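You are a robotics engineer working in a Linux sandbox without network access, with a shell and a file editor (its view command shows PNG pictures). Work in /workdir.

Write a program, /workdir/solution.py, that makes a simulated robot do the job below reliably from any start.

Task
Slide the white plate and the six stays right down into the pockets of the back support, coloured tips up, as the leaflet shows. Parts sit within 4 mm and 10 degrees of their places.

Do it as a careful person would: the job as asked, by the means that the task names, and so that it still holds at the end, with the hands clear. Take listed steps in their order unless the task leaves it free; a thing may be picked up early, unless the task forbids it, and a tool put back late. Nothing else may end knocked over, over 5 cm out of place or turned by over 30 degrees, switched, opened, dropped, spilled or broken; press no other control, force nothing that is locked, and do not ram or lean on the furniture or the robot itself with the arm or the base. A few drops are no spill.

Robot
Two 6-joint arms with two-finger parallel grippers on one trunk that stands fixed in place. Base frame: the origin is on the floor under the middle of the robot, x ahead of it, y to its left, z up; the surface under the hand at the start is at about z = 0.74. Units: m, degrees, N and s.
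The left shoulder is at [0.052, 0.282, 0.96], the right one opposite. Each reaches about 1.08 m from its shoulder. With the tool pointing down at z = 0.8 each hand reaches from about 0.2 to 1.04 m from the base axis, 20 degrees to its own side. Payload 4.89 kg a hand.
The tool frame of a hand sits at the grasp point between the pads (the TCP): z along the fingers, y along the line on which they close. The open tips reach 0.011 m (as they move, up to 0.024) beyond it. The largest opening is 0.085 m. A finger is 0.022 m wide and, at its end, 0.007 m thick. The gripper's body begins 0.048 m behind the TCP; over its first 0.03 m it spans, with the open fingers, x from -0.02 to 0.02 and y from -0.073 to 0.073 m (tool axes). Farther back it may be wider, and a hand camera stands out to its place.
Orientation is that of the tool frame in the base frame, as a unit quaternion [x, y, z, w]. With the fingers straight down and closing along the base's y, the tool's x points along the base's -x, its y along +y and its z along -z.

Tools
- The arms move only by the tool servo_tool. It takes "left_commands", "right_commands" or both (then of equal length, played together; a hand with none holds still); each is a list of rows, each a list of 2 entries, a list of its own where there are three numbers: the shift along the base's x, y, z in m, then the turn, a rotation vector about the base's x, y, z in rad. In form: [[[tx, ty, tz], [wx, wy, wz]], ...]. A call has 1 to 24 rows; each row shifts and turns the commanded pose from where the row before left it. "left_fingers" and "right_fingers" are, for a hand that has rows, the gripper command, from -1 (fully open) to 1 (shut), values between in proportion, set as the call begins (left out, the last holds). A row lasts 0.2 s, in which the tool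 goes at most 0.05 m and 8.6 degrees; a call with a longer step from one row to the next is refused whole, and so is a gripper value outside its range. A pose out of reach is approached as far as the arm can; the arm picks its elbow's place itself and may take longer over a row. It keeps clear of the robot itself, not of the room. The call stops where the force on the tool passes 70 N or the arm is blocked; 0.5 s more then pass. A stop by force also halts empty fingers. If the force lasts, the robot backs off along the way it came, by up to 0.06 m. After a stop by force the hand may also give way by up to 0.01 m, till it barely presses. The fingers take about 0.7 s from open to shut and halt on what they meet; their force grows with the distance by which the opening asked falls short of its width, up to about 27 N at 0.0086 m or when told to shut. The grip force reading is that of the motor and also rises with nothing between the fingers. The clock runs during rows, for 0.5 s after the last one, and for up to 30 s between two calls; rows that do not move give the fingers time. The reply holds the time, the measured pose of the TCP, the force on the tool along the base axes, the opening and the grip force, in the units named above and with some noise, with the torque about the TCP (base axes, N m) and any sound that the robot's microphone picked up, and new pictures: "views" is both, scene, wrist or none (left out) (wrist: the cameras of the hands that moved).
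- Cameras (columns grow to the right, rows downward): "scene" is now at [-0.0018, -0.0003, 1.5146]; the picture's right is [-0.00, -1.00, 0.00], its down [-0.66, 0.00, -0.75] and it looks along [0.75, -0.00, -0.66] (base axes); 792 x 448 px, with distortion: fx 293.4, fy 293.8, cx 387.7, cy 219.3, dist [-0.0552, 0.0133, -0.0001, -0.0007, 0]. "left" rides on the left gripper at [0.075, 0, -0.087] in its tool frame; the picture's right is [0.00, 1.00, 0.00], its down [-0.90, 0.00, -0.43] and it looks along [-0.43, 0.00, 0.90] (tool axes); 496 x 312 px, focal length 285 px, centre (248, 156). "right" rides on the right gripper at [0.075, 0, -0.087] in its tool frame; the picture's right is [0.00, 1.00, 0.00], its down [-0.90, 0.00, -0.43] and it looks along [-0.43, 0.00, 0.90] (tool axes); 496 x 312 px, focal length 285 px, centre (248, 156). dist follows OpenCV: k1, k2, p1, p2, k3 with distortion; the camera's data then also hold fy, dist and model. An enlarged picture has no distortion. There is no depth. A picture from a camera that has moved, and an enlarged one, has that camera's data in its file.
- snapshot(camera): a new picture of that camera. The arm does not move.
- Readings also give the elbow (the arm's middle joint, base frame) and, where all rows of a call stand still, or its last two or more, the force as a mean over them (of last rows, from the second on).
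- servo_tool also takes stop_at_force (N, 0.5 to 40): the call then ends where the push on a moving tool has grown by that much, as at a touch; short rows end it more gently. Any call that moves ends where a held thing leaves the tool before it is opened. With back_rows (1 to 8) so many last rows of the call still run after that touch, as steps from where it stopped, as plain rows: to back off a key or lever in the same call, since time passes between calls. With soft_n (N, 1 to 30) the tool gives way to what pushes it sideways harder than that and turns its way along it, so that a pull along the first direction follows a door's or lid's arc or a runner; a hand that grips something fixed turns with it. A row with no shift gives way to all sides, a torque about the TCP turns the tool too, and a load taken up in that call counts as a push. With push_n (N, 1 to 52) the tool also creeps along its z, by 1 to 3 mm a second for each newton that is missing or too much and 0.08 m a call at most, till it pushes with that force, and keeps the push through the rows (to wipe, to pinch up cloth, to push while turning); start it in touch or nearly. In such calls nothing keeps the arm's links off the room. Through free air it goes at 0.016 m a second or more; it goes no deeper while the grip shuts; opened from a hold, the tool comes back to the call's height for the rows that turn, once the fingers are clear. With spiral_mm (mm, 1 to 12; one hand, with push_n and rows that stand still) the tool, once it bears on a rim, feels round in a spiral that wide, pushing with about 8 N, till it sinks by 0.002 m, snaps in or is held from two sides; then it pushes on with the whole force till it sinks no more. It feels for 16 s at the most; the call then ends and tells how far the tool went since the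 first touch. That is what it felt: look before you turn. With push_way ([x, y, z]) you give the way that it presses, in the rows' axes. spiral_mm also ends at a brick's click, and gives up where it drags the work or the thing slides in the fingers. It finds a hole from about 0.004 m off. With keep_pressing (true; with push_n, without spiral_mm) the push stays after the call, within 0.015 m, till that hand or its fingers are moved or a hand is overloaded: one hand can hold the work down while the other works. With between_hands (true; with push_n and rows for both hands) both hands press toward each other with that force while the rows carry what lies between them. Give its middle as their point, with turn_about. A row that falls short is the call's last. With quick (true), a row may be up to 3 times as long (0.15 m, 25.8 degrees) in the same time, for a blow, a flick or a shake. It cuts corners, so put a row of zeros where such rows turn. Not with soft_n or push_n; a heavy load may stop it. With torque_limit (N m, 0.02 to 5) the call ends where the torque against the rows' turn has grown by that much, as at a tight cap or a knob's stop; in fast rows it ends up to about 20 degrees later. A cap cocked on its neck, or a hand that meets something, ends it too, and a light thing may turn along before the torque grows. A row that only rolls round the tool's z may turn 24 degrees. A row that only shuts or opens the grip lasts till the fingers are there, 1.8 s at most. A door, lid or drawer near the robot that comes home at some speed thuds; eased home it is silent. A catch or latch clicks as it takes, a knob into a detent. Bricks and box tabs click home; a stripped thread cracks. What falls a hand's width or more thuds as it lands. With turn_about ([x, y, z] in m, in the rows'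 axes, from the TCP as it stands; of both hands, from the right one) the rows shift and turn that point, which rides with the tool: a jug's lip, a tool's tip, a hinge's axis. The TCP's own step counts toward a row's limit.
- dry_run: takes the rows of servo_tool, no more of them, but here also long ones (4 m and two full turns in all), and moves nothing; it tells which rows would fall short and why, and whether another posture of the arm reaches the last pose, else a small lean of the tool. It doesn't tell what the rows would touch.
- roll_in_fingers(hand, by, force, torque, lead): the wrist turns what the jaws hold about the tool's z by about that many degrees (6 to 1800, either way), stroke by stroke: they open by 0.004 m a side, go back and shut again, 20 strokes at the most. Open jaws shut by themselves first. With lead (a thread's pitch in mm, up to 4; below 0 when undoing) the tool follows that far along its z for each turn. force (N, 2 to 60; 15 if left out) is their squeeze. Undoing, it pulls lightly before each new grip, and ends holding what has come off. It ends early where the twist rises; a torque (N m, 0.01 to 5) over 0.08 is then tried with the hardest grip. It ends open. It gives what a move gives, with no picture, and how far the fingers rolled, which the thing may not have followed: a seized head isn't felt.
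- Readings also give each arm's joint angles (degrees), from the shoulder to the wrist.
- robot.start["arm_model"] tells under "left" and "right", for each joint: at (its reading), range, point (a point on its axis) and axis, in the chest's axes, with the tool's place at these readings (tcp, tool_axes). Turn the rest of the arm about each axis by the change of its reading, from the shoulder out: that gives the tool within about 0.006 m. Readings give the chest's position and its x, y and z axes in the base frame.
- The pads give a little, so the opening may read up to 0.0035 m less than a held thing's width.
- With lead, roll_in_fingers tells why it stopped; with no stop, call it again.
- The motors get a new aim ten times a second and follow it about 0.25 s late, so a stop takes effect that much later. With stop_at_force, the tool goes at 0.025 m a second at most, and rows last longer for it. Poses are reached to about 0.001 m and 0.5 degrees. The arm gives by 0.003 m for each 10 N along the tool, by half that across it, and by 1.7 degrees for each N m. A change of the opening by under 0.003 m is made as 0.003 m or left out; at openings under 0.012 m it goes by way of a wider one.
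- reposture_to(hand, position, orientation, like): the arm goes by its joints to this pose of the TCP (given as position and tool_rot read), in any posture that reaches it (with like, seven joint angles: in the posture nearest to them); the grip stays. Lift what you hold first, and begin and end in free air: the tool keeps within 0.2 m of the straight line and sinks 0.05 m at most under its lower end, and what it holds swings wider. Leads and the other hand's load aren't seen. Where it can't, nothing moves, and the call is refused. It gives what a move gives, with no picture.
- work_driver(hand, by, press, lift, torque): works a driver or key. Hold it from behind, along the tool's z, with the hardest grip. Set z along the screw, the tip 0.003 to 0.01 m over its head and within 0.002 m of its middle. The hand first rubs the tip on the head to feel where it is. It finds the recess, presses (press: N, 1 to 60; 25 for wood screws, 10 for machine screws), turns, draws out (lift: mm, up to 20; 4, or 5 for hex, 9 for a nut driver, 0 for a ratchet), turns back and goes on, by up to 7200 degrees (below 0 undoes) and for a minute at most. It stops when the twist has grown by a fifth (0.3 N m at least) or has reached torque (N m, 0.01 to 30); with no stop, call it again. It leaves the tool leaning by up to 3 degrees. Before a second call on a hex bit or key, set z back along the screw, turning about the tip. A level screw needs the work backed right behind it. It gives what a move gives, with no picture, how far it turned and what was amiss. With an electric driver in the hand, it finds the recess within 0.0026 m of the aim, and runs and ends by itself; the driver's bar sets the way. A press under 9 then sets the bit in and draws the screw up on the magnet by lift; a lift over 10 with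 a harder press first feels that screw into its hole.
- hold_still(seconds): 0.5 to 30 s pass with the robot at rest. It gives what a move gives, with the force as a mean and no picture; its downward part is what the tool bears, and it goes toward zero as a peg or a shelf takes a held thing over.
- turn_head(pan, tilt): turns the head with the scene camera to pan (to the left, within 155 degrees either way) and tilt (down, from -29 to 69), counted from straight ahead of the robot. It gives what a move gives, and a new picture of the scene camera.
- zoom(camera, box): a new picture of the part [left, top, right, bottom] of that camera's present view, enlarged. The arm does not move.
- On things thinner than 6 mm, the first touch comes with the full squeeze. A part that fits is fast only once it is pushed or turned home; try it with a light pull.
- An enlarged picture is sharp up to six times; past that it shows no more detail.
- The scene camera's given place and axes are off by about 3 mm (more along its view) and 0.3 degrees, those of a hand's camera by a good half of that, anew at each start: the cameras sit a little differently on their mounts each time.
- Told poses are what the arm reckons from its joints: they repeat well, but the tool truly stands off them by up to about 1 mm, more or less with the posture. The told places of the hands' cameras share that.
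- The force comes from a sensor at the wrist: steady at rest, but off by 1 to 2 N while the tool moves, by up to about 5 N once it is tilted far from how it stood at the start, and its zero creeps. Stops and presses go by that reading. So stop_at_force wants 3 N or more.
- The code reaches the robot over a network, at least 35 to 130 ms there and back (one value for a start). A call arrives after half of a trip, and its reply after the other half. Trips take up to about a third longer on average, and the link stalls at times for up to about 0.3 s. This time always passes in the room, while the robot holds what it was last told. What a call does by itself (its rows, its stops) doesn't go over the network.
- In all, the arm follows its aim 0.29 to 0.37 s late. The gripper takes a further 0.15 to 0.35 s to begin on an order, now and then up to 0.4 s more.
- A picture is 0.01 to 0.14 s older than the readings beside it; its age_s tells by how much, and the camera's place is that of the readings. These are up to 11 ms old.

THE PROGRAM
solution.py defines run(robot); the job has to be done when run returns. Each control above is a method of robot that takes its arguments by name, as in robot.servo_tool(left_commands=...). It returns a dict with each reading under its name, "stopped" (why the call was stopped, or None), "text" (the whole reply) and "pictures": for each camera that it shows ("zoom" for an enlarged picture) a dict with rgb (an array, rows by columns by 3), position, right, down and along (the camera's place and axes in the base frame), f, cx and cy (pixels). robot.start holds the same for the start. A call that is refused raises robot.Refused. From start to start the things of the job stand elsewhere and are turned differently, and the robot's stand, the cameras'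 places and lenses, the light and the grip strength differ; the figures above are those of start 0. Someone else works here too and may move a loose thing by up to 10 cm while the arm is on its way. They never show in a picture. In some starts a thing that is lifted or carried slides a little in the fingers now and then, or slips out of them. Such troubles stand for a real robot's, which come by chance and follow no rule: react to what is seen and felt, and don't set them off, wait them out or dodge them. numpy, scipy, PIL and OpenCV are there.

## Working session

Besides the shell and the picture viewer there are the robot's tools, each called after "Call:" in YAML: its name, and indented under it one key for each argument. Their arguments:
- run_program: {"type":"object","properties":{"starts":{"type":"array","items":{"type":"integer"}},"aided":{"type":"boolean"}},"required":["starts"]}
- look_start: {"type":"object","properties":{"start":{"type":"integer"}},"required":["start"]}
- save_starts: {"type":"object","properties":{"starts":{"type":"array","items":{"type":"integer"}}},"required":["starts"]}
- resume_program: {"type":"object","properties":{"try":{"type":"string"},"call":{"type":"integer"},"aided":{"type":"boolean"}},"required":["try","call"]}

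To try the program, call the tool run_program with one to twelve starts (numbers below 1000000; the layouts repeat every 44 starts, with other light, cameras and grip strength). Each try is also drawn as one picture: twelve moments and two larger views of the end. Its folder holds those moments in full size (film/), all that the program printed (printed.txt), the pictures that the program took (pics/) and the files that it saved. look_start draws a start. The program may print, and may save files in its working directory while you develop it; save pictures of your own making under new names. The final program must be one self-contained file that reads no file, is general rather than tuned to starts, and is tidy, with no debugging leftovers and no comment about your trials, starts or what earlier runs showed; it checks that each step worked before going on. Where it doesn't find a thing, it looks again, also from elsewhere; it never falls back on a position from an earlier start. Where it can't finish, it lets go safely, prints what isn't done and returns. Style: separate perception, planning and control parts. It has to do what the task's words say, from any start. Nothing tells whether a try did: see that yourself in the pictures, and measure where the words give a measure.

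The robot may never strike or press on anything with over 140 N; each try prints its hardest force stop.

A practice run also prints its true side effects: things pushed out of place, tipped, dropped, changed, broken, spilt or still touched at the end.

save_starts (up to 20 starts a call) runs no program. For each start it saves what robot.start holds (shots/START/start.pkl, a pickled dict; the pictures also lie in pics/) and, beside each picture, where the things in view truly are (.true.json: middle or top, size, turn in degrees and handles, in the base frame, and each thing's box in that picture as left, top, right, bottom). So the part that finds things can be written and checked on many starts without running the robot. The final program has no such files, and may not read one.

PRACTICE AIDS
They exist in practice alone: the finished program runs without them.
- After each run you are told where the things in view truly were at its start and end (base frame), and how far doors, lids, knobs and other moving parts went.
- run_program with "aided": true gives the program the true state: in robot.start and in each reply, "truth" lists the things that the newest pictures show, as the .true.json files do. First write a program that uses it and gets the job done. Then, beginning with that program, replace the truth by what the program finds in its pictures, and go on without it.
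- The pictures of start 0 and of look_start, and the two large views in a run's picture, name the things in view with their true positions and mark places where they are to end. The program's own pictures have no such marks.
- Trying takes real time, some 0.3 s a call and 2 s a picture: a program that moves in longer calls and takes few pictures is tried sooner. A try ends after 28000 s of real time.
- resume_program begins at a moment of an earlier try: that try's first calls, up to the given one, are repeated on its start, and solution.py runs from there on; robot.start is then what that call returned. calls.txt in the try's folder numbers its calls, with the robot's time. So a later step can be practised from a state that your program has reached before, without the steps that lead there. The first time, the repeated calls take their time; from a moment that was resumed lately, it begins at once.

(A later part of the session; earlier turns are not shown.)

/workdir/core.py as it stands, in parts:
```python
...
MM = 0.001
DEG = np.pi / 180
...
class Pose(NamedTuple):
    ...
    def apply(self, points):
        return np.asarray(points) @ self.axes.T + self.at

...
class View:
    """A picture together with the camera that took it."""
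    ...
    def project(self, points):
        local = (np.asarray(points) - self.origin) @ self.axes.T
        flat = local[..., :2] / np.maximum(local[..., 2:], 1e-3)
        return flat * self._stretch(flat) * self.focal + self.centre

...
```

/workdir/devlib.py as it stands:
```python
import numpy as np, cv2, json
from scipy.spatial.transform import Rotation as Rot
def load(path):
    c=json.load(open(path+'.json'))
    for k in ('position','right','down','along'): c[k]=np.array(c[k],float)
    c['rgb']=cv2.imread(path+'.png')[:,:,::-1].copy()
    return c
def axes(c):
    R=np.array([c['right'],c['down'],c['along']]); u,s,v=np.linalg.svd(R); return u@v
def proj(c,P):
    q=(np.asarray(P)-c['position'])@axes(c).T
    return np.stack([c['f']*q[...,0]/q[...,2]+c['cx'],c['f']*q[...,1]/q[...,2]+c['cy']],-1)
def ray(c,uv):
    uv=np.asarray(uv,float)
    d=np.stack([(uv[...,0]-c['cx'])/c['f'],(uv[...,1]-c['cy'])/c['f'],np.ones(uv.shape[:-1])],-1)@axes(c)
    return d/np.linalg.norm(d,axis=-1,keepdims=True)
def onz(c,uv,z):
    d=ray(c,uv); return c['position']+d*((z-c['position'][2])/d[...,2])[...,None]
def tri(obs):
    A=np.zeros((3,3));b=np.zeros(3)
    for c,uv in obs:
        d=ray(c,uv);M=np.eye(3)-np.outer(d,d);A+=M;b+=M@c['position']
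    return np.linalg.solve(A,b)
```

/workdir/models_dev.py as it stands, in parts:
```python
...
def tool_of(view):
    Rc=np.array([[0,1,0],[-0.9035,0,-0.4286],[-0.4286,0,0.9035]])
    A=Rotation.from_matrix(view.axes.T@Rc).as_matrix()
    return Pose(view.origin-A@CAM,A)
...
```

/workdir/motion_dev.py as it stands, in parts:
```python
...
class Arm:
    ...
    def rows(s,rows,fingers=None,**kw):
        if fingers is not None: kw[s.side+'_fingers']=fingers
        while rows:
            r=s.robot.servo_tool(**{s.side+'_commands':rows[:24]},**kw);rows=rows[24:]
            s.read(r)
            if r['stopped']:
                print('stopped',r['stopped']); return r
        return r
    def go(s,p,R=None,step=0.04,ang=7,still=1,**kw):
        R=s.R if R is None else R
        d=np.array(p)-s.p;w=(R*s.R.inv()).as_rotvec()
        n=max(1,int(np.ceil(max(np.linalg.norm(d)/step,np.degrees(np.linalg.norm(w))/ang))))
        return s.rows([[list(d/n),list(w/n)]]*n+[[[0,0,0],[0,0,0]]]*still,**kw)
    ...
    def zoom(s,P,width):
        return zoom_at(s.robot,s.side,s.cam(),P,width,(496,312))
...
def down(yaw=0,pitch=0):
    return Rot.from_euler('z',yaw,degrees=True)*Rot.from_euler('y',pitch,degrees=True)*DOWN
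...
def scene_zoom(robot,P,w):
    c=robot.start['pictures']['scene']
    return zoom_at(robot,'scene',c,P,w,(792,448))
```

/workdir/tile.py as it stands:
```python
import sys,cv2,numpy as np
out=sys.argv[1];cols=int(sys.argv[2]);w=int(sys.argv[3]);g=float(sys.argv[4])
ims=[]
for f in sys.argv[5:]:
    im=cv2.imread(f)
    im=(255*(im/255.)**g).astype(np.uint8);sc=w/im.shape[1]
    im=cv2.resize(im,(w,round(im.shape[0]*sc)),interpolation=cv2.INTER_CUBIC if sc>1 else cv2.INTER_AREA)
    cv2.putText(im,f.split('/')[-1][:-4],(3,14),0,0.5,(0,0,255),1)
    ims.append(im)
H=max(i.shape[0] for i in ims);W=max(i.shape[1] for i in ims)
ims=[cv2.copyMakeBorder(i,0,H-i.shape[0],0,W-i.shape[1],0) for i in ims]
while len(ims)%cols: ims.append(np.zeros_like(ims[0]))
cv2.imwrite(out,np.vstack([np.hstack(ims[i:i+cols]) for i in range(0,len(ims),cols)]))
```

Call:
resume_program:
  try: "007_start0"
  call: 13
  aided: true

```text
start 0: the program ran to its end; ended at 69 s after 40 calls; force stops 0; side effects: ls stay0 is still touched; picture: runs/010_start0/film.png
truly, at the start (base frame, m): lumbar plate middle [0.871, 0.28, 0.849], turned -109.0 degrees; red tipped stay middle [0.773, 0.313, 0.842], turned -109.0 degrees; red tipped stay middle [0.79, -0.307, 0.842], turned -119.0 degrees; yellow tipped stay middle [0.724, 0.329, 0.829], turned -109.0 degrees; yellow tipped stay middle [0.745, -0.282, 0.829], turned -119.0 degrees; green tipped stay middle [0.7, -0.256, 0.815], turned -119.0 degrees; green tipped stay middle [0.823, 0.296, 0.815], turned -109.0 degrees
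truly, at the end (base frame, m): lumbar plate middle [0.629, 0.001, 1.051], turned -90.0 degrees; red tipped stay middle [0.772, 0.313, 0.842], turned -109.0 degrees; red tipped stay middle [0.79, -0.307, 0.842], turned -119.0 degrees; yellow tipped stay middle [0.724, 0.329, 0.829], turned -109.0 degrees; yellow tipped stay middle [0.745, -0.282, 0.829], turned -119.0 degrees; green tipped stay middle [0.7, -0.256, 0.815], turned -119.0 degrees; green tipped stay middle [0.823, 0.296, 0.815], turned -109.0 degrees
3 tcp [ 0.13  1.   -0.25] tip [ 0.23  0.97 -0.25] rot [-0.01 -0.03  0.  ] [0.6236, 0.0016, 1.1751]
y-0.3      40.5 tcp [ 0.13  0.9  -0.36] tip [ 0.21  0.89 -0.36] rot [-0.   -0.02  0.  ] [0.6236, 0.0016, 1.175]
y-0.3      41.7 tcp [0.05 0.05 0.58] tip [ 0.2  -0.03  0.58] rot [-0.02 -0.04 -0.02] [0.6237, 0.0005, 1.1757]
y-0.3      43.0 tcp [0.05 0.05 0.68] tip [ 0.22 -0.04  0.68] rot [-0.02 -0.05 -0.02] [0.6237, 0.0006, 1.1758]
p0.1       44.2 tcp [0.05 0.05 0.69] tip [ 0.24 -0.04  0.69] rot [-0.02 -0.05 -0.02] [0.6237, 0.0006, 1.1758]
p0.1       45.3 tcp [0.05 0.05 0.68] tip [ 0.22 -0.03  0.68] rot [-0.02 -0.05 -0.01] [0.6237, 0.0006, 1.1757]
p0.1       46.5 tcp [ 0.2  -0.01  0.49] tip [-1.46  0.    0.49] rot [ 0.    0.48 -0.01] [0.6238, 0.0006, 1.1756]
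p-0.1      47.7 tcp [ 0.2  -0.02  0.49] tip [-1.45 -0.01  0.5 ] rot [ 0.    0.47 -0.01] [0.6238, 0.0006, 1.1757]
p-0.1      48.9 tcp [ 0.2  -0.12  0.49] tip [-1.45 -0.13  0.5 ] rot [-0.    0.47 -0.01] [0.6238, 0.0006, 1.1756]
p-0.1      50.1 tcp [0.44 0.1  0.37] tip [0.58 0.04 0.37] rot [-0.02 -0.04  0.01] [0.6237, 0.0005, 1.1755]
z-3        51.7 tcp [ 0.23 -0.01 -3.06] tip [ 0.31 -0.07 -3.06] rot [-0.02 -0.02  0.  ] [0.6238, 0.0005, 1.1722]
z-3        53.3 tcp [-0.37 -0.02 -5.84] tip [-0.25 -0.04 -5.84] rot [-0.01 -0.03 -0.01] [0.6233, 0.0009, 1.1693]
z-3        54.8 tcp [-0.07  0.4  -9.16] tip [ 0.01  0.34 -9.16] rot [-0.02 -0.02  0.01] [0.6234, 0.0008, 1.1662]
z-3        56.4 tcp [ -0.28   0.18 -12.27] tip [ -0.21   0.12 -12.27] rot [-0.02 -0.02 -0.  ] [0.6231, 0.0008, 1.1632]
z-3        58.0 tcp [  0.05   0.29 -14.82] tip [  0.2    0.23 -14.82] rot [-0.02 -0.04  0.01] [0.6236, 0.0007, 1.1604]
z3         59.6 tcp [ -0.09   0.39 -12.18] tip [ -0.04   0.36 -12.18] rot [-0.01 -0.01  0.  ] [0.6234, 0.0008, 1.1629]
z3         61.1 tcp [-0.18  0.3  -8.77] tip [-0.11  0.31 -8.77] rot [ 0.   -0.02 -0.  ] [0.6236, 0.0008, 1.1664]
z-3        62.7 tcp [  0.13   0.17 -11.96] tip [  0.21   0.07 -11.96] rot [-0.03 -0.02 -0.  ] [0.6237, 0.0008, 1.1628]
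z-3        64.3 tcp [  0.04   0.48 -14.24] tip [  0.17   0.46 -14.24] rot [-0.01 -0.04 -0.01] [0.6236, 0.0006, 1.1609]
zf-3       65.9 tcp [  0.23   0.51 -17.74] tip [  0.35   0.5  -17.74] rot [-0.   -0.03  0.01] [0.6238, 0.0008, 1.1577]
zf-3       67.5 tcp [  0.12   0.19 -21.17] tip [  0.17   0.16 -21.17] rot [-0.01 -0.02  0.  ] [0.624, 0.0009, 1.1542]
zf-3       69.0 tcp [  0.33   0.18 -24.06] tip [  0.41   0.15 -24.06] rot [-0.01 -0.02 -0.  ] [0.6239, 0.0009, 1.1513]
```

```bash
cd /workdir; head -18 runs/010_start0/printed.txt
```

```text
start      None tcp [0. 0. 0.] tip [0. 0. 0.] rot [0. 0. 0.] None
snap       None tcp [0.   0.09 0.01] tip [0.02 0.09 0.01] rot [-0. -0. -0.] None
zero       20.2 tcp [ 0.03 -0.02  0.05] tip [ 0.13 -0.03  0.05] rot [-0.   -0.03 -0.01] [0.6235, 0.0007, 1.1754]
zero       21.4 tcp [ 0.03 -0.02  0.05] tip [ 0.13 -0.03  0.05] rot [-0.   -0.03 -0.01] [0.6235, 0.0007, 1.1754]
zero       22.6 tcp [ 0.03 -0.02  0.05] tip [ 0.13 -0.03  0.05] rot [-0.   -0.03 -0.01] [0.6235, 0.0007, 1.1754]
hold       None tcp [ 0.03 -0.02  0.04] tip [ 0.11 -0.03  0.04] rot [-0.   -0.02 -0.01] None
x0.3       27.5 tcp [ 0.03 -0.02  0.04] tip [ 0.11 -0.03  0.04] rot [-0.   -0.02 -0.01] [0.6235, 0.0007, 1.1754]
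x0.3       28.6 tcp [ 0.03 -0.02  0.04] tip [ 0.11 -0.03  0.04] rot [-0.   -0.02 -0.01] [0.6235, 0.0007, 1.1754]
x0.3       29.8 tcp [ 1.04 -0.11 -0.14] tip [ 1.17 -0.17 -0.14] rot [-0.02 -0.04  0.  ] [0.625, 0.0005, 1.1752]
x0.3       31.0 tcp [ 1.05 -0.12 -0.02] tip [ 1.2  -0.18 -0.02] rot [-0.02 -0.04  0.  ] [0.6249, 0.0005, 1.1753]
x-0.3      32.2 tcp [ 1.04 -0.11 -0.03] tip [ 1.18 -0.17 -0.03] rot [-0.02 -0.04  0.  ] [0.6249, 0.0005, 1.1753]
x-0.3      33.4 tcp [-0.05 -0.01 -0.32] tip [ 0.12  0.   -0.32] rot [ 0.   -0.05 -0.01] [0.6236, 0.0007, 1.1751]
x-0.3      34.6 tcp [ 0.04  0.   -0.44] tip [ 0.17  0.02 -0.44] rot [ 0.   -0.04 -0.  ] [0.6236, 0.0007, 1.175]
x-0.3      35.8 tcp [ 0.04 -0.   -0.43] tip [ 0.18  0.01 -0.43] rot [ 0.   -0.04 -0.  ] [0.6236, 0.0007, 1.175]
y0.3       36.9 tcp [ 0.04 -0.   -0.43] tip [ 0.18  0.01 -0.43] rot [ 0.   -0.04 -0.  ] [0.6236, 0.0007, 1.175]
y0.3       38.1 tcp [ 0.04  0.   -0.44] tip [ 0.17  0.02 -0.44] rot [ 0.   -0.04 -0.  ] [0.6236, 0.0007, 1.175]
y0.3       39.3 tcp [ 0.13  1.   -0.25] tip [ 0.23  0.97 -0.25] rot [-0.01 -0.03  0.  ] [0.6236, 0.0016, 1.1751]
y-0.3      40.5 tcp [ 0.13  0.9  -0.36] tip [ 0.21  0.89 -0.36] rot [-0.   -0.02  0.  ] [0.6236, 0.0016, 1.175]
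```

```bash
cd /workdir; cat core.py motion_dev.py models_dev.py > solution.py; cat >> solution.py <<'E'
def run(robot):
    L=Arm(robot,'left')
    Z=[[0,0,0],[0,0,0]]
    L.go(L.p+[-0.05,0,0.0],down(0,-18))
    L.rows([[[0,0,0.005],[0,0,0]]]*2+[Z]*2)
    T0=tool_of(View(robot.snapshot(camera='left')['pictures']['left']))
    cp=np.zeros(3);cr=np.zeros(3)
    rng=np.random.default_rng(0)
    def step(tag,d,w,n,still=1,**kw):
        nonlocal cp,cr
        d=np.array(d,float);w=np.array(w,float);cp=cp+d;cr=cr+w
        r=L.rows([[list(d*MM/n),list(w*DEG/n)]]*n+[Z]*still,views='wrist',**kw)
        T=tool_of(View(r['pictures']['left']))
        e=(T.at-T0.at)/MM-cp;er=Rotation.from_matrix(T.axes@T0.axes.T).as_rotvec()/DEG-cr
        print(f'{tag:6s}',d.round(1),w.round(1),'err',e.round(2),er.round(2))
    for n in(1,3):
        for k in range(6): step(f'n{n}',[*rng.normal(0,0.5,2),-4],[0,0,0],n)
        step('up',[0,0,24],[0,0,0],3)
    for k in range(6): step('rot',[*rng.normal(0,0.5,2),-4],rng.normal(0,0.4,3),1)
    step('up',[0,0,24],[0,0,0],3)
    for k in range(4):
        step('rot3',[*rng.normal(0,2,2),-4],rng.normal(0,2,3),3)
        step('t',[0,0,-3],[0,0,0],1)
    step('up',[0,0,28],[0,0,0],3)
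    for k in range(5): step('sf',[*rng.normal(0,0.5,2),-6],[0,0,0],2,stop_at_force=4)
E
```

```text
(no output)
```

Call:
resume_program:
  try: "007_start0"
  call: 13
  aided: true

```text
start 0: the program ran to its end; ended at 69 s after 38 calls; force stops 0; side effects: ls stay0 is still touched; picture: runs/011_start0/film.png
truly, at the start (base frame, m): lumbar plate middle [0.871, 0.28, 0.849], turned -109.0 degrees; red tipped stay middle [0.773, 0.313, 0.842], turned -109.0 degrees; red tipped stay middle [0.79, -0.307, 0.842], turned -119.0 degrees; yellow tipped stay middle [0.724, 0.329, 0.829], turned -109.0 degrees; yellow tipped stay middle [0.745, -0.282, 0.829], turned -119.0 degrees; green tipped stay middle [0.7, -0.256, 0.815], turned -119.0 degrees; green tipped stay middle [0.823, 0.296, 0.815], turned -109.0 degrees
truly, at the end (base frame, m): lumbar plate middle [0.583, 0.005, 1.047], turned -92.0 degrees; red tipped stay middle [0.772, 0.313, 0.842], turned -109.0 degrees; red tipped stay middle [0.79, -0.307, 0.842], turned -119.0 degrees; yellow tipped stay middle [0.724, 0.329, 0.829], turned -109.0 degrees; yellow tipped stay middle [0.745, -0.282, 0.829], turned -119.0 degrees; green tipped stay middle [0.7, -0.256, 0.815], turned -119.0 degrees; green tipped stay middle [0.823, 0.296, 0.815], turned -109.0 degrees
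0.] err [-0.29  0.17  0.07] [-0.02  0.02  0.01]
n1     [-0.4 -0.6 -4. ] [0. 0. 0.] err [-0.1   0.22  0.13] [ 0.   -0.02  0.02]
n1     [-0.3  0.  -4. ] [0. 0. 0.] err [-0.68  0.27  0.44] [-0.02 -0.02  0.01]
up     [ 0.  0. 24.] [0. 0. 0.] err [-0.31 -0.04 -0.01] [-0.02  0.01  0.01]
n3     [-1.2 -0.1 -4. ] [0. 0. 0.] err [-0.35  0.24  0.19] [0.   0.   0.03]
n3     [-0.6 -0.4 -4. ] [0. 0. 0.] err [0.5  0.57 0.63] [-0.01 -0.02  0.02]
n3     [-0.3 -0.2 -4. ] [0. 0. 0.] err [-0.34 -0.18  0.81] [-0.01 -0.01  0.01]
n3     [ 0.2  0.5 -4. ] [0. 0. 0.] err [-0.55  0.31  0.6 ] [ 0.01 -0.    0.01]
n3     [-0.1  0.7 -4. ] [0. 0. 0.] err [-0.36 -0.28  0.85] [-0.01 -0.03  0.02]
n3     [-0.3  0.2 -4. ] [0. 0. 0.] err [0.16 0.16 1.03] [ 0.02 -0.02  0.01]
up     [ 0.  0. 24.] [0. 0. 0.] err [-0.16 -0.02  0.79] [-0.    0.01  0.03]
rot    [ 0.5  0.  -4. ] [-0.3 -0.4 -0.2] err [-0.28  0.22  0.78] [-0.22 -0.14 -0.3 ]
rot    [ 0.1 -0.5 -4. ] [-0.1 -0.1  0.2] err [-0.2   0.11  0.66] [-0.12 -0.07 -0.53]
rot    [ 0.1  0.2 -4. ] [-0.3 -0.1  0.3] err [-0.22 -0.1   0.54] [ 0.14 -0.01 -0.34]
rot    [ 0.7 -0.6 -4. ] [0.6 0.5 0.3] err [0.   0.41 1.06] [-0.46 -0.03 -0.14]
rot    [ 0.1 -0.2 -4. ] [0.6 0.8 0.7] err [0.24 0.34 1.09] [-0.24 -0.24 -0.31]
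rot    [ 0.7  0.2 -4. ] [-0.5 -0.   0.3] err [-0.56  0.39  1.04] [-0.27 -0.22 -0.06]
up     [ 0.  0. 24.] [0. 0. 0.] err [-0.54  0.47  0.57] [-0.25 -0.24 -0.03]
rot3   [-2.6  0.8 -4. ] [ 0.9  1.4 -2.4] err [-0.01  0.15  0.83] [-0.28 -0.06 -0.08]
t      [ 0.  0. -3.] [0. 0. 0.] err [-0.09  0.13  0.56] [-0.29 -0.08 -0.08]
rot3   [-1.3 -0.9 -4. ] [-2.3  3.5 -1. ] err [-0.23  0.15  1.25] [-0.28 -0.03 -0.42]
t      [ 0.  0. -3.] [0. 0. 0.] err [-0.11  0.47  1.07] [-0.27 -0.04 -0.41]
rot3   [ 0.7 -0.5 -4. ] [3.2 2.6 1.3] err [-0.44  0.3   1.14] [-0.12  0.18  0.08]
t      [ 0.  0. -3.] [0. 0. 0.] err [-0.22  0.36  1.16] [-0.15  0.16  0.07]
rot3   [-4.4  0.1 -4. ] [ 1.4  2.  -1.2] err [0.02 0.16 0.99] [-0.34 -0.03 -0.09]
t      [ 0.  0. -3.] [0. 0. 0.] err [0.06 0.22 1.34] [-0.36 -0.06 -0.09]
up     [ 0.  0. 28.] [0. 0. 0.] err [-0.16  0.06  1.02] [-0.35 -0.04 -0.08]
sf     [ 0.9 -0.7 -6. ] [0. 0. 0.] err [-0.06 -0.1   1.13] [-0.36 -0.05 -0.08]
sf     [-0.3  0.5 -6. ] [0. 0. 0.] err [-0.52 -0.05  1.23] [-0.35 -0.05 -0.08]
sf     [ 0.  1. -6.] [0. 0. 0.] err [-0.46 -0.07  1.02] [-0.36 -0.04 -0.08]
sf     [ 0.1 -0.3 -6. ] [0. 0. 0.] err [-0.56  0.44  0.82] [-0.35 -0.04 -0.09]
sf     [-0.2 -0.5 -6. ] [0. 0. 0.] err [-0.26  0.09  1.03] [-0.36 -0.05 -0.08]
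```

```bash
cd /workdir; head -16 runs/011_start0/printed.txt
```

```text
n1     [ 0.1 -0.1 -4. ] [0. 0. 0.] err [-0.16  0.28  0.1 ] [-0.   -0.    0.01]
n1     [ 0.3  0.1 -4. ] [0. 0. 0.] err [-0.35  0.25  0.06] [ 0.01 -0.03  0.01]
n1     [-0.3  0.2 -4. ] [0. 0. 0.] err [-0.18 -0.08 -0.24] [-0.02 -0.03  0.01]
n1     [ 0.7  0.5 -4. ] [0. 0. 0.] err [-0.29  0.17  0.07] [-0.02  0.02  0.01]
n1     [-0.4 -0.6 -4. ] [0. 0. 0.] err [-0.1   0.22  0.13] [ 0.   -0.02  0.02]
n1     [-0.3  0.  -4. ] [0. 0. 0.] err [-0.68  0.27  0.44] [-0.02 -0.02  0.01]
up     [ 0.  0. 24.] [0. 0. 0.] err [-0.31 -0.04 -0.01] [-0.02  0.01  0.01]
n3     [-1.2 -0.1 -4. ] [0. 0. 0.] err [-0.35  0.24  0.19] [0.   0.   0.03]
n3     [-0.6 -0.4 -4. ] [0. 0. 0.] err [0.5  0.57 0.63] [-0.01 -0.02  0.02]
n3     [-0.3 -0.2 -4. ] [0. 0. 0.] err [-0.34 -0.18  0.81] [-0.01 -0.01  0.01]
n3     [ 0.2  0.5 -4. ] [0. 0. 0.] err [-0.55  0.31  0.6 ] [ 0.01 -0.    0.01]
n3     [-0.1  0.7 -4. ] [0. 0. 0.] err [-0.36 -0.28  0.85] [-0.01 -0.03  0.02]
n3     [-0.3  0.2 -4. ] [0. 0. 0.] err [0.16 0.16 1.03] [ 0.02 -0.02  0.01]
up     [ 0.  0. 24.] [0. 0. 0.] err [-0.16 -0.02  0.79] [-0.    0.01  0.03]
rot    [ 0.5  0.  -4. ] [-0.3 -0.4 -0.2] err [-0.28  0.22  0.78] [-0.22 -0.14 -0.3 ]
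rot    [ 0.1 -0.5 -4. ] [-0.1 -0.1  0.2] err [-0.2   0.11  0.66] [-0.12 -0.07 -0.53]
```

```bash
cd /workdir; python3 -c "
from devlib import *
np.set_printoptions(precision=1,suppress=True)
P='runs/004_start0/pics/'
a=load(P+'003_zoom');b=load(P+'007_zoom');c=load(P+'017_zoom');d=load(P+'016_right');e=load(P+'021_zoom');f=load(P+'019_right')
O=np.array([0.659,0.0005,0])
print('plate',(tri([(a,(75,43)),(b,(82,89)),(d,(118,48))])-O)*1000,(tri([(a,(433,43)),(b,(425,89)),(d,(387,49))])-O)*1000)
print((tri([(d,(120,41)),(f,(340,122))])-O)*1000)
for uv in[(227,38),(286,55),(256,260),(256,247),(256,0)]:
    r=ray(c,uv);print('label',(c['position']+r*(0.654-c['position'][0])/r[0]-O)*1000)
print('bolts',(tri([(a,(90,60)),(b,(95,103)),(e,(61,48))])-O)*1000,(onz(f,(204,23),0.756)-O)*1000,(onz(f,(192,3),0.752)-O)*1000)
# belt top: intersect the silhouette with the belt's outer ellipse, seen from the front
s=load('runs/003_start0/pics/003_zoom')
P='runs/005_start0/pics/'
print('peak',(tri([(load(P+'015_zoom'),np.array((1390-1191,401-250))/0.8),(load(P+'007_zoom'),np.array((197,150))/0.8)])-O)*1000)
for n,uvs in (('014',[(975-794,425-250),(794-794,398-250)]),('013',[(600-397,425-250),(530-397,420-250)]),('012',[(300,412-250),(230,412-250),(195,425-250)])):
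    v=load(P+n+'_zoom')
    for uv in uvs:
        r=ray(v,np.array(uv)/0.8);t=np.arange(0.1,0.5,0.0002);Q=v['position']+t[:,None]*r-O
        k=np.argmax(((Q[:,0]-0.1118)/0.106)**2+(Q[:,1]/0.146)**2<1);print(n,Q[k]*1000)
"
```

```text
plate [  12.6 -161.3  752.5] [ 12.7 163.  752.3]
[-101.9  -80.8  863.9]
label [ -5.  -18.5 806.6]
label [ -5.   21.  818.5]
label [ -5.    0.9 952.2]
label [ -5.    0.9 944.3]
label [ -5.   1. 779.]
bolts [  31.9 -149.4  834.6] [  26.9 -148.3  756. ] [  18.6 -170.7  752. ]
peak [  6.2   0.7 954.9]
014 [ 13.8 -55.7 946.9]
014 [ 34.1 -99.2 924.5]
013 [ 27.2 -87.8 932.3]
013 [  39.7 -106.9  921.3]
012 [ 30.8 -94.1 929.8]
012 [  44.4 -112.6  919.1]
012 [  56.3 -124.4  912.7]
```

```bash
cd /workdir; cat core.py motion_dev.py models_dev.py > solution.py; cat >> solution.py <<'E'
def run(robot):
    L=Arm(robot,'left');R=Arm(robot,'right')
    th=robot.start['truth']
    L.go([0.40,0.38,1.27],down());R.go([0.40,-0.38,1.27],down())
    v=View(robot.start['pictures']['scene'])
    px=v.project(np.array(list(product((0.55,1.08),(-0.5,0.58),(0.74,0.96)))))
    lo=np.maximum(px.min(0),0);hi=np.minimum(px.max(0),[792,448])
    robot.zoom(camera='scene',box=[int(lo[0]),int(lo[1]),int(hi[0]),int(hi[1])])
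    pl=[t for t in th if t['name']=='lumbar plate'][0]
    rr=[t for t in th if t['name']=='red tipped stay'];rr.sort(key=lambda t:t['centre'][1])
    mid=(np.array(rr[0]['centre'])+rr[1]['centre'])/2
    scene_zoom(robot,[0.72,mid[1],0.85],0.5)
    for A,t in((L,pl),(R,rr[0])):
        top=np.array([*t['centre'][:2],t['foot_top_z'][1]]);q=down(t['yaw']+90,-20)
        A.go(top-q.apply([0,0,0.075]),q,views='wrist');A.zoom(top-[0,0,0.02],0.14)
        print(A.last[A.side+'_joint angles'])
E
```

```text
(no output)
```

Call:
run_program:
  starts: [0,1,2,4,5,6,8,9,10,16,17,18]
  aided: true

```text
start 0: the program ran to its end; ended at 12 s after 8 calls; force stops 0; side effects: none; picture: runs/012_start0/film.png
truly, at the start (base frame, m): lumbar plate middle [0.871, 0.28, 0.849], turned -109.0 degrees; red tipped stay middle [0.773, 0.313, 0.842], turned -109.0 degrees; red tipped stay middle [0.79, -0.307, 0.842], turned -119.0 degrees; yellow tipped stay middle [0.724, 0.329, 0.829], turned -109.0 degrees; yellow tipped stay middle [0.745, -0.282, 0.829], turned -119.0 degrees; green tipped stay middle [0.7, -0.256, 0.815], turned -119.0 degrees; green tipped stay middle [0.823, 0.296, 0.815], turned -109.0 degrees
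truly, at the end (base frame, m): lumbar plate middle [0.871, 0.28, 0.849], turned -109.0 degrees; red tipped stay middle [0.773, 0.313, 0.842], turned -109.0 degrees; red tipped stay middle [0.79, -0.307, 0.842], turned -119.0 degrees; yellow tipped stay middle [0.724, 0.329, 0.829], turned -109.0 degrees; yellow tipped stay middle [0.745, -0.282, 0.829], turned -119.0 degrees; green tipped stay middle [0.7, -0.256, 0.815], turned -119.0 degrees; green tipped stay middle [0.823, 0.296, 0.815], turned -109.0 degrees; short stay holder middle [0.747, -0.283, 0.762], turned -119.0 degrees; long stay holder middle [0.8, 0.304, 0.762], turned -109.0 degrees; back support leaflet middle [1.019, -0.318, 0.873], turned -85.0 degrees; belt blanks carton middle [1.07, 0.525, 0.8], turned -92.0 degrees
[-2.3, 32.8, 0.0, 72.3, 123.6, 83.0, -20.2]
[2.8, 25.4, 0.0, 85.3, 127.6, 100.4, 30.2]

start 1: the program ran to its end; ended at 12 s after 8 calls; force stops 0; side effects: none; picture: runs/012_start1/film.png
truly, at the start (base frame, m): lumbar plate middle [0.882, 0.288, 0.849], turned -94.0 degrees; red tipped stay middle [0.779, 0.295, 0.842], turned -94.0 degrees; red tipped stay middle [0.798, -0.271, 0.842], turned -127.0 degrees; yellow tipped stay middle [0.727, 0.298, 0.829], turned -94.0 degrees; yellow tipped stay middle [0.757, -0.24, 0.829], turned -127.0 degrees; green tipped stay middle [0.716, -0.209, 0.815], turned -127.0 degrees; green tipped stay middle [0.832, 0.291, 0.815], turned -94.0 degrees
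truly, at the end (base frame, m): lumbar plate middle [0.882, 0.288, 0.849], turned -94.0 degrees; red tipped stay middle [0.779, 0.295, 0.842], turned -94.0 degrees; red tipped stay middle [0.798, -0.271, 0.842], turned -127.0 degrees; yellow tipped stay middle [0.727, 0.298, 0.829], turned -94.0 degrees; yellow tipped stay middle [0.757, -0.24, 0.829], turned -127.0 degrees; green tipped stay middle [0.716, -0.209, 0.815], turned -127.0 degrees; green tipped stay middle [0.832, 0.291, 0.815], turned -94.0 degrees; short stay holder middle [0.759, -0.242, 0.762], turned -127.0 degrees; long stay holder middle [0.808, 0.293, 0.762], turned -94.0 degrees; back support leaflet middle [1.004, -0.293, 0.873], turned -92.0 degrees; belt blanks carton middle [1.07, 0.575, 0.8], turned -92.0 degrees
[-0.8, 34.2, 0.0, 70.3, 124.3, 88.4, -4.5]
[6.9, 28.7, 0.0, 79.9, 123.2, 103.6, 42.0]

start 2: the program ran to its end; ended at 12 s after 8 calls; force stops 0; side effects: none; picture: runs/012_start2/film.png
truly, at the start (base frame, m): lumbar plate middle [0.789, 0.244, 0.849], turned -87.0 degrees; red tipped stay middle [0.685, 0.239, 0.842], turned -87.0 degrees; red tipped stay middle [0.726, -0.357, 0.842], turned -114.0 degrees; yellow tipped stay middle [0.633, 0.236, 0.829], turned -87.0 degrees; yellow tipped stay middle [0.679, -0.335, 0.829], turned -114.0 degrees; green tipped stay middle [0.632, -0.314, 0.815], turned -114.0 degrees; green tipped stay middle [0.738, 0.242, 0.815], turned -87.0 degrees; short stay holder middle [0.681, -0.336, 0.762], turned -114.0 degrees; long stay holder middle [0.714, 0.24, 0.762], turned -87.0 degrees
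truly, at the end (base frame, m): lumbar plate middle [0.789, 0.244, 0.849], turned -87.0 degrees; red tipped stay middle [0.685, 0.239, 0.842], turned -87.0 degrees; red tipped stay middle [0.726, -0.357, 0.842], turned -114.0 degrees; yellow tipped stay middle [0.633, 0.236, 0.829], turned -87.0 degrees; yellow tipped stay middle [0.679, -0.335, 0.829], turned -114.0 degrees; green tipped stay middle [0.632, -0.314, 0.815], turned -114.0 degrees; green tipped stay middle [0.738, 0.242, 0.815], turned -87.0 degrees; short stay holder middle [0.681, -0.336, 0.762], turned -114.0 degrees; long stay holder middle [0.714, 0.24, 0.762], turned -87.0 degrees; back support leaflet middle [0.976, -0.321, 0.873], turned -107.0 degrees; belt blanks carton middle [1.07, 0.475, 0.8], turned -92.0 degrees
[4.5, 23.8, 0.0, 86.2, 129.5, 92.8, 7.0]
[-2.5, 15.5, 0.0, 100.0, 134.1, 97.6, 20.5]

start 4: the program ran to its end; ended at 12 s after 8 calls; force stops 0; side effects: none; picture: runs/012_start4/film.png
truly, at the start (base frame, m): lumbar plate middle [0.751, 0.298, 0.849], turned -75.0 degrees; red tipped stay middle [0.651, 0.272, 0.842], turned -75.0 degrees; red tipped stay middle [0.809, -0.292, 0.842], turned -111.0 degrees; yellow tipped stay middle [0.601, 0.258, 0.829], turned -75.0 degrees; yellow tipped stay middle [0.761, -0.273, 0.829], turned -111.0 degrees; green tipped stay middle [0.713, -0.255, 0.815], turned -111.0 degrees; green tipped stay middle [0.702, 0.285, 0.815], turned -75.0 degrees; long stay holder middle [0.679, 0.279, 0.762], turned -75.0 degrees; short stay holder middle [0.763, -0.274, 0.762], turned -111.0 degrees
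truly, at the end (base frame, m): lumbar plate middle [0.751, 0.298, 0.849], turned -75.0 degrees; red tipped stay middle [0.651, 0.272, 0.842], turned -75.0 degrees; red tipped stay middle [0.809, -0.292, 0.842], turned -111.0 degrees; yellow tipped stay middle [0.601, 0.258, 0.829], turned -75.0 degrees; yellow tipped stay middle [0.761, -0.273, 0.829], turned -111.0 degrees; green tipped stay middle [0.713, -0.255, 0.815], turned -111.0 degrees; green tipped stay middle [0.702, 0.285, 0.815], turned -75.0 degrees; short stay holder middle [0.763, -0.274, 0.762], turned -111.0 degrees; long stay holder middle [0.679, 0.279, 0.762], turned -75.0 degrees; back support leaflet middle [1.059, -0.282, 0.873], turned -89.0 degrees
[1.6, 18.2, 0.0, 94.1, 131.5, 95.5, 15.7]
[3.0, 27.1, 0.0, 83.2, 128.6, 98.2, 22.5]

start 5: the program ran to its end; ended at 12 s after 8 calls; force stops 0; side effects: none; picture: runs/012_start5/film.png
truly, at the start (base frame, m): lumbar plate middle [0.931, 0.292, 0.849], turned -58.0 degrees; red tipped stay middle [0.842, 0.238, 0.842], turned -58.0 degrees; red tipped stay middle [0.769, -0.317, 0.842], turned -81.0 degrees; yellow tipped stay middle [0.798, 0.211, 0.829], turned -58.0 degrees; yellow tipped stay middle [0.718, -0.326, 0.829], turned -81.0 degrees; green tipped stay middle [0.667, -0.334, 0.815], turned -81.0 degrees; green tipped stay middle [0.887, 0.266, 0.815], turned -58.0 degrees; short stay holder middle [0.72, -0.325, 0.762], turned -81.0 degrees
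truly, at the end (base frame, m): lumbar plate middle [0.931, 0.292, 0.849], turned -58.0 degrees; red tipped stay middle [0.842, 0.238, 0.842], turned -58.0 degrees; red tipped stay middle [0.769, -0.317, 0.842], turned -81.0 degrees; yellow tipped stay middle [0.798, 0.211, 0.829], turned -58.0 degrees; yellow tipped stay middle [0.718, -0.326, 0.829], turned -81.0 degrees; green tipped stay middle [0.667, -0.334, 0.815], turned -81.0 degrees; green tipped stay middle [0.887, 0.266, 0.815], turned -58.0 degrees; short stay holder middle [0.72, -0.325, 0.762], turned -81.0 degrees; long stay holder middle [0.867, 0.253, 0.762], turned -58.0 degrees; belt blanks carton middle [1.07, 0.475, 0.8], turned -92.0 degrees; back support leaflet middle [1.044, -0.395, 0.873], turned -94.0 degrees
[3.7, 45.6, 0.0, 49.9, 111.9, 101.4, 33.8]
[-4.4, 19.6, 0.0, 94.6, 133.7, 86.0, -12.4]

start 6: the program ran to its end; ended at 11 s after 8 calls; force stops 0; side effects: none; picture: runs/012_start6/film.png
truly, at the start (base frame, m): lumbar plate middle [0.734, 0.388, 0.849], turned -72.0 degrees; red tipped stay middle [0.635, 0.357, 0.842], turned -72.0 degrees; red tipped stay middle [0.748, -0.212, 0.842], turned -115.0 degrees; yellow tipped stay middle [0.586, 0.341, 0.829], turned -72.0 degrees; yellow tipped stay middle [0.701, -0.19, 0.829], turned -115.0 degrees; green tipped stay middle [0.655, -0.168, 0.815], turned -115.0 degrees; green tipped stay middle [0.685, 0.373, 0.815], turned -72.0 degrees; long stay holder middle [0.662, 0.365, 0.762], turned -72.0 degrees
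truly, at the end (base frame, m): lumbar plate middle [0.734, 0.388, 0.849], turned -72.0 degrees; red tipped stay middle [0.635, 0.357, 0.842], turned -72.0 degrees; red tipped stay middle [0.748, -0.212, 0.842], turned -115.0 degrees; yellow tipped stay middle [0.586, 0.341, 0.829], turned -72.0 degrees; yellow tipped stay middle [0.701, -0.19, 0.829], turned -115.0 degrees; green tipped stay middle [0.655, -0.168, 0.815], turned -115.0 degrees; green tipped stay middle [0.685, 0.373, 0.815], turned -72.0 degrees; short stay holder middle [0.703, -0.191, 0.762], turned -115.0 degrees; long stay holder middle [0.662, 0.365, 0.762], turned -72.0 degrees; back support leaflet middle [0.964, -0.292, 0.873], turned -103.0 degrees
[-6.9, 14.4, 0.0, 99.1, 132.9, 93.7, 10.4]
[11.3, 23.2, 0.0, 88.4, 127.7, 101.8, 34.6]

start 8: the program ran to its end; ended at 12 s after 8 calls; force stops 0; side effects: none; picture: runs/012_start8/film.png
truly, at the start (base frame, m): lumbar plate middle [0.907, 0.324, 0.849], turned -85.0 degrees; red tipped stay middle [0.804, 0.316, 0.842], turned -85.0 degrees; red tipped stay middle [0.83, -0.254, 0.842], turned -78.0 degrees; yellow tipped stay middle [0.752, 0.311, 0.829], turned -85.0 degrees; yellow tipped stay middle [0.779, -0.265, 0.829], turned -78.0 degrees; green tipped stay middle [0.729, -0.276, 0.815], turned -78.0 degrees; green tipped stay middle [0.856, 0.32, 0.815], turned -85.0 degrees; short stay holder middle [0.781, -0.264, 0.762], turned -78.0 degrees
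truly, at the end (base frame, m): lumbar plate middle [0.907, 0.324, 0.849], turned -85.0 degrees; red tipped stay middle [0.804, 0.316, 0.842], turned -85.0 degrees; red tipped stay middle [0.83, -0.254, 0.842], turned -78.0 degrees; yellow tipped stay middle [0.752, 0.311, 0.829], turned -85.0 degrees; yellow tipped stay middle [0.779, -0.265, 0.829], turned -78.0 degrees; green tipped stay middle [0.729, -0.276, 0.815], turned -78.0 degrees; green tipped stay middle [0.856, 0.32, 0.815], turned -85.0 degrees; short stay holder middle [0.781, -0.264, 0.762], turned -78.0 degrees; long stay holder middle [0.832, 0.318, 0.762], turned -85.0 degrees; back support leaflet middle [1.032, -0.248, 0.873], turned -90.0 degrees; belt blanks carton middle [1.07, 0.575, 0.8], turned -92.0 degrees
[-2.2, 37.4, 0.0, 64.9, 122.2, 91.0, 2.9]
[0.9, 28.5, 0.0, 81.5, 129.6, 86.3, -10.4]

start 9: the program ran to its end; ended at 11 s after 8 calls; force stops 0; side effects: none; picture: runs/012_start9/film.png
truly, at the start (base frame, m): lumbar plate middle [0.74, 0.223, 0.849], turned -80.0 degrees; red tipped stay middle [0.638, 0.206, 0.842], turned -80.0 degrees; red tipped stay middle [0.72, -0.279, 0.842], turned -81.0 degrees; yellow tipped stay middle [0.587, 0.197, 0.829], turned -80.0 degrees; yellow tipped stay middle [0.669, -0.288, 0.829], turned -81.0 degrees; green tipped stay middle [0.618, -0.296, 0.815], turned -81.0 degrees; green tipped stay middle [0.69, 0.215, 0.815], turned -80.0 degrees; short stay holder middle [0.672, -0.287, 0.762], turned -81.0 degrees; long stay holder middle [0.666, 0.211, 0.762], turned -80.0 degrees
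truly, at the end (base frame, m): lumbar plate middle [0.74, 0.223, 0.849], turned -80.0 degrees; red tipped stay middle [0.638, 0.206, 0.842], turned -80.0 degrees; red tipped stay middle [0.72, -0.279, 0.842], turned -81.0 degrees; yellow tipped stay middle [0.587, 0.197, 0.829], turned -80.0 degrees; yellow tipped stay middle [0.669, -0.288, 0.829], turned -81.0 degrees; green tipped stay middle [0.618, -0.296, 0.815], turned -81.0 degrees; green tipped stay middle [0.69, 0.215, 0.815], turned -80.0 degrees; short stay holder middle [0.672, -0.287, 0.762], turned -81.0 degrees; long stay holder middle [0.666, 0.211, 0.762], turned -80.0 degrees; back support leaflet middle [0.968, -0.397, 0.873], turned -99.0 degrees
[8.0, 19.3, 0.0, 92.6, 130.8, 96.1, 16.9]
[-1.1, 14.2, 0.0, 101.7, 135.5, 86.5, -9.4]

start 10: the program ran to its end; ended at 12 s after 8 calls; force stops 0; side effects: none; picture: runs/012_start10/film.png
truly, at the start (base frame, m): lumbar plate middle [0.983, 0.26, 0.849], turned -86.0 degrees; red tipped stay middle [0.88, 0.252, 0.842], turned -86.0 degrees; red tipped stay middle [0.77, -0.309, 0.842], turned -101.0 degrees; yellow tipped stay middle [0.829, 0.248, 0.829], turned -86.0 degrees; yellow tipped stay middle [0.72, -0.299, 0.829], turned -101.0 degrees; green tipped stay middle [0.669, -0.289, 0.815], turned -101.0 degrees; green tipped stay middle [0.933, 0.256, 0.815], turned -86.0 degrees
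truly, at the end (base frame, m): lumbar plate middle [0.983, 0.26, 0.849], turned -86.0 degrees; red tipped stay middle [0.88, 0.252, 0.842], turned -86.0 degrees; red tipped stay middle [0.77, -0.309, 0.842], turned -101.0 degrees; yellow tipped stay middle [0.829, 0.248, 0.829], turned -86.0 degrees; yellow tipped stay middle [0.72, -0.299, 0.829], turned -101.0 degrees; green tipped stay middle [0.669, -0.289, 0.815], turned -101.0 degrees; green tipped stay middle [0.933, 0.256, 0.815], turned -86.0 degrees; short stay holder middle [0.722, -0.3, 0.762], turned -101.0 degrees; long stay holder middle [0.909, 0.254, 0.762], turned -86.0 degrees; belt blanks carton middle [1.12, 0.525, 0.8], turned -92.0 degrees; back support leaflet middle [1.088, -0.407, 0.873], turned -85.0 degrees
[2.3, 52.2, 0.0, 38.7, 110.7, 92.1, 6.1]
[-0.2, 20.7, 0.0, 92.9, 132.9, 93.8, 10.0]

start 16: the program ran to its end; ended at 12 s after 8 calls; force stops 0; side effects: none; picture: runs/012_start16/film.png
truly, at the start (base frame, m): lumbar plate middle [0.961, 0.271, 0.849], turned -101.0 degrees; red tipped stay middle [0.859, 0.29, 0.842], turned -101.0 degrees; red tipped stay middle [0.752, -0.221, 0.842], turned -101.0 degrees; yellow tipped stay middle [0.809, 0.3, 0.829], turned -101.0 degrees; yellow tipped stay middle [0.701, -0.211, 0.829], turned -101.0 degrees; green tipped stay middle [0.65, -0.201, 0.815], turned -101.0 degrees; green tipped stay middle [0.911, 0.28, 0.815], turned -101.0 degrees; short stay holder middle [0.703, -0.211, 0.762], turned -101.0 degrees
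truly, at the end (base frame, m): lumbar plate middle [0.961, 0.271, 0.849], turned -101.0 degrees; red tipped stay middle [0.859, 0.29, 0.842], turned -101.0 degrees; red tipped stay middle [0.752, -0.221, 0.842], turned -101.0 degrees; yellow tipped stay middle [0.809, 0.3, 0.829], turned -101.0 degrees; yellow tipped stay middle [0.701, -0.211, 0.829], turned -101.0 degrees; green tipped stay middle [0.65, -0.201, 0.815], turned -101.0 degrees; green tipped stay middle [0.911, 0.28, 0.815], turned -101.0 degrees; short stay holder middle [0.703, -0.211, 0.762], turned -101.0 degrees; long stay holder middle [0.887, 0.285, 0.762], turned -101.0 degrees; back support leaflet middle [0.968, -0.321, 0.873], turned -102.0 degrees; belt blanks carton middle [1.07, 0.575, 0.8], turned -92.0 degrees
[-0.4, 46.8, 0.0, 48.7, 114.8, 86.1, -10.4]
[8.2, 21.7, 0.0, 91.5, 131.9, 96.4, 18.0]

start 17: the program ran to its end; ended at 12 s after 8 calls; force stops 0; side effects: none; picture: runs/012_start17/film.png
truly, at the start (base frame, m): lumbar plate middle [0.737, 0.281, 0.849], turned -87.0 degrees; red tipped stay middle [0.634, 0.275, 0.842], turned -87.0 degrees; red tipped stay middle [0.837, -0.202, 0.842], turned -102.0 degrees; yellow tipped stay middle [0.582, 0.272, 0.829], turned -87.0 degrees; yellow tipped stay middle [0.787, -0.191, 0.829], turned -102.0 degrees; green tipped stay middle [0.736, -0.18, 0.815], turned -102.0 degrees; green tipped stay middle [0.686, 0.278, 0.815], turned -87.0 degrees; long stay holder middle [0.662, 0.277, 0.762], turned -87.0 degrees
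truly, at the end (base frame, m): lumbar plate middle [0.737, 0.281, 0.849], turned -87.0 degrees; red tipped stay middle [0.634, 0.275, 0.842], turned -87.0 degrees; red tipped stay middle [0.837, -0.202, 0.842], turned -102.0 degrees; yellow tipped stay middle [0.582, 0.272, 0.829], turned -87.0 degrees; yellow tipped stay middle [0.787, -0.191, 0.829], turned -102.0 degrees; green tipped stay middle [0.736, -0.18, 0.815], turned -102.0 degrees; green tipped stay middle [0.686, 0.278, 0.815], turned -87.0 degrees; short stay holder middle [0.789, -0.191, 0.762], turned -102.0 degrees; long stay holder middle [0.662, 0.277, 0.762], turned -87.0 degrees; back support leaflet middle [1.008, -0.323, 0.873], turned -91.0 degrees
[1.1, 16.1, 0.0, 97.1, 132.9, 91.3, 4.0]
[9.0, 32.8, 0.0, 74.2, 125.7, 97.1, 20.1]

start 18: the program ran to its end; ended at 14 s after 8 calls; force stops 0; side effects: none; picture: runs/012_start18/film.png
truly, at the start (base frame, m): lumbar plate middle [0.988, 0.317, 0.849], turned -107.0 degrees; red tipped stay middle [0.889, 0.347, 0.842], turned -107.0 degrees; red tipped stay middle [0.881, -0.183, 0.842], turned -97.0 degrees; yellow tipped stay middle [0.84, 0.362, 0.829], turned -107.0 degrees; yellow tipped stay middle [0.83, -0.178, 0.829], turned -97.0 degrees; green tipped stay middle [0.778, -0.172, 0.815], turned -97.0 degrees; green tipped stay middle [0.94, 0.332, 0.815], turned -107.0 degrees
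truly, at the end (base frame, m): lumbar plate middle [0.988, 0.317, 0.849], turned -107.0 degrees; red tipped stay middle [0.889, 0.347, 0.842], turned -107.0 degrees; red tipped stay middle [0.881, -0.183, 0.842], turned -97.0 degrees; yellow tipped stay middle [0.84, 0.362, 0.829], turned -107.0 degrees; yellow tipped stay middle [0.83, -0.178, 0.829], turned -97.0 degrees; green tipped stay middle [0.778, -0.172, 0.815], turned -97.0 degrees; green tipped stay middle [0.94, 0.332, 0.815], turned -107.0 degrees; short stay holder middle [0.832, -0.178, 0.762], turned -97.0 degrees; long stay holder middle [0.917, 0.339, 0.762], turned -107.0 degrees; back support leaflet middle [1.095, -0.241, 0.873], turned -92.0 degrees; belt blanks carton middle [1.12, 0.625, 0.8], turned -92.0 degrees
[-4.4, 50.9, 0.0, 40.8, 110.3, 82.9, -20.0]
[9.1, 39.1, 0.0, 63.9, 122.3, 95.5, 15.0]
```

```bash
cd /workdir; ls runs/012_start0/pics/*.png | xargs -n1 basename | tr '\n' ' '; L=""; for s in 5 9 16 17; do L="$L $(ls runs/012_start$s/pics/*.png | grep -v 000_ | sed -n '1p;3p;4p;5p')"; done; python3 tile.py v/a.png 4 440 1 $L
```

```text
000_left.png 000_right.png 000_scene.png 003_zoom.png 004_zoom.png 005_left.png 007_zoom.png 008_right.png 009_zoom.png 
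```

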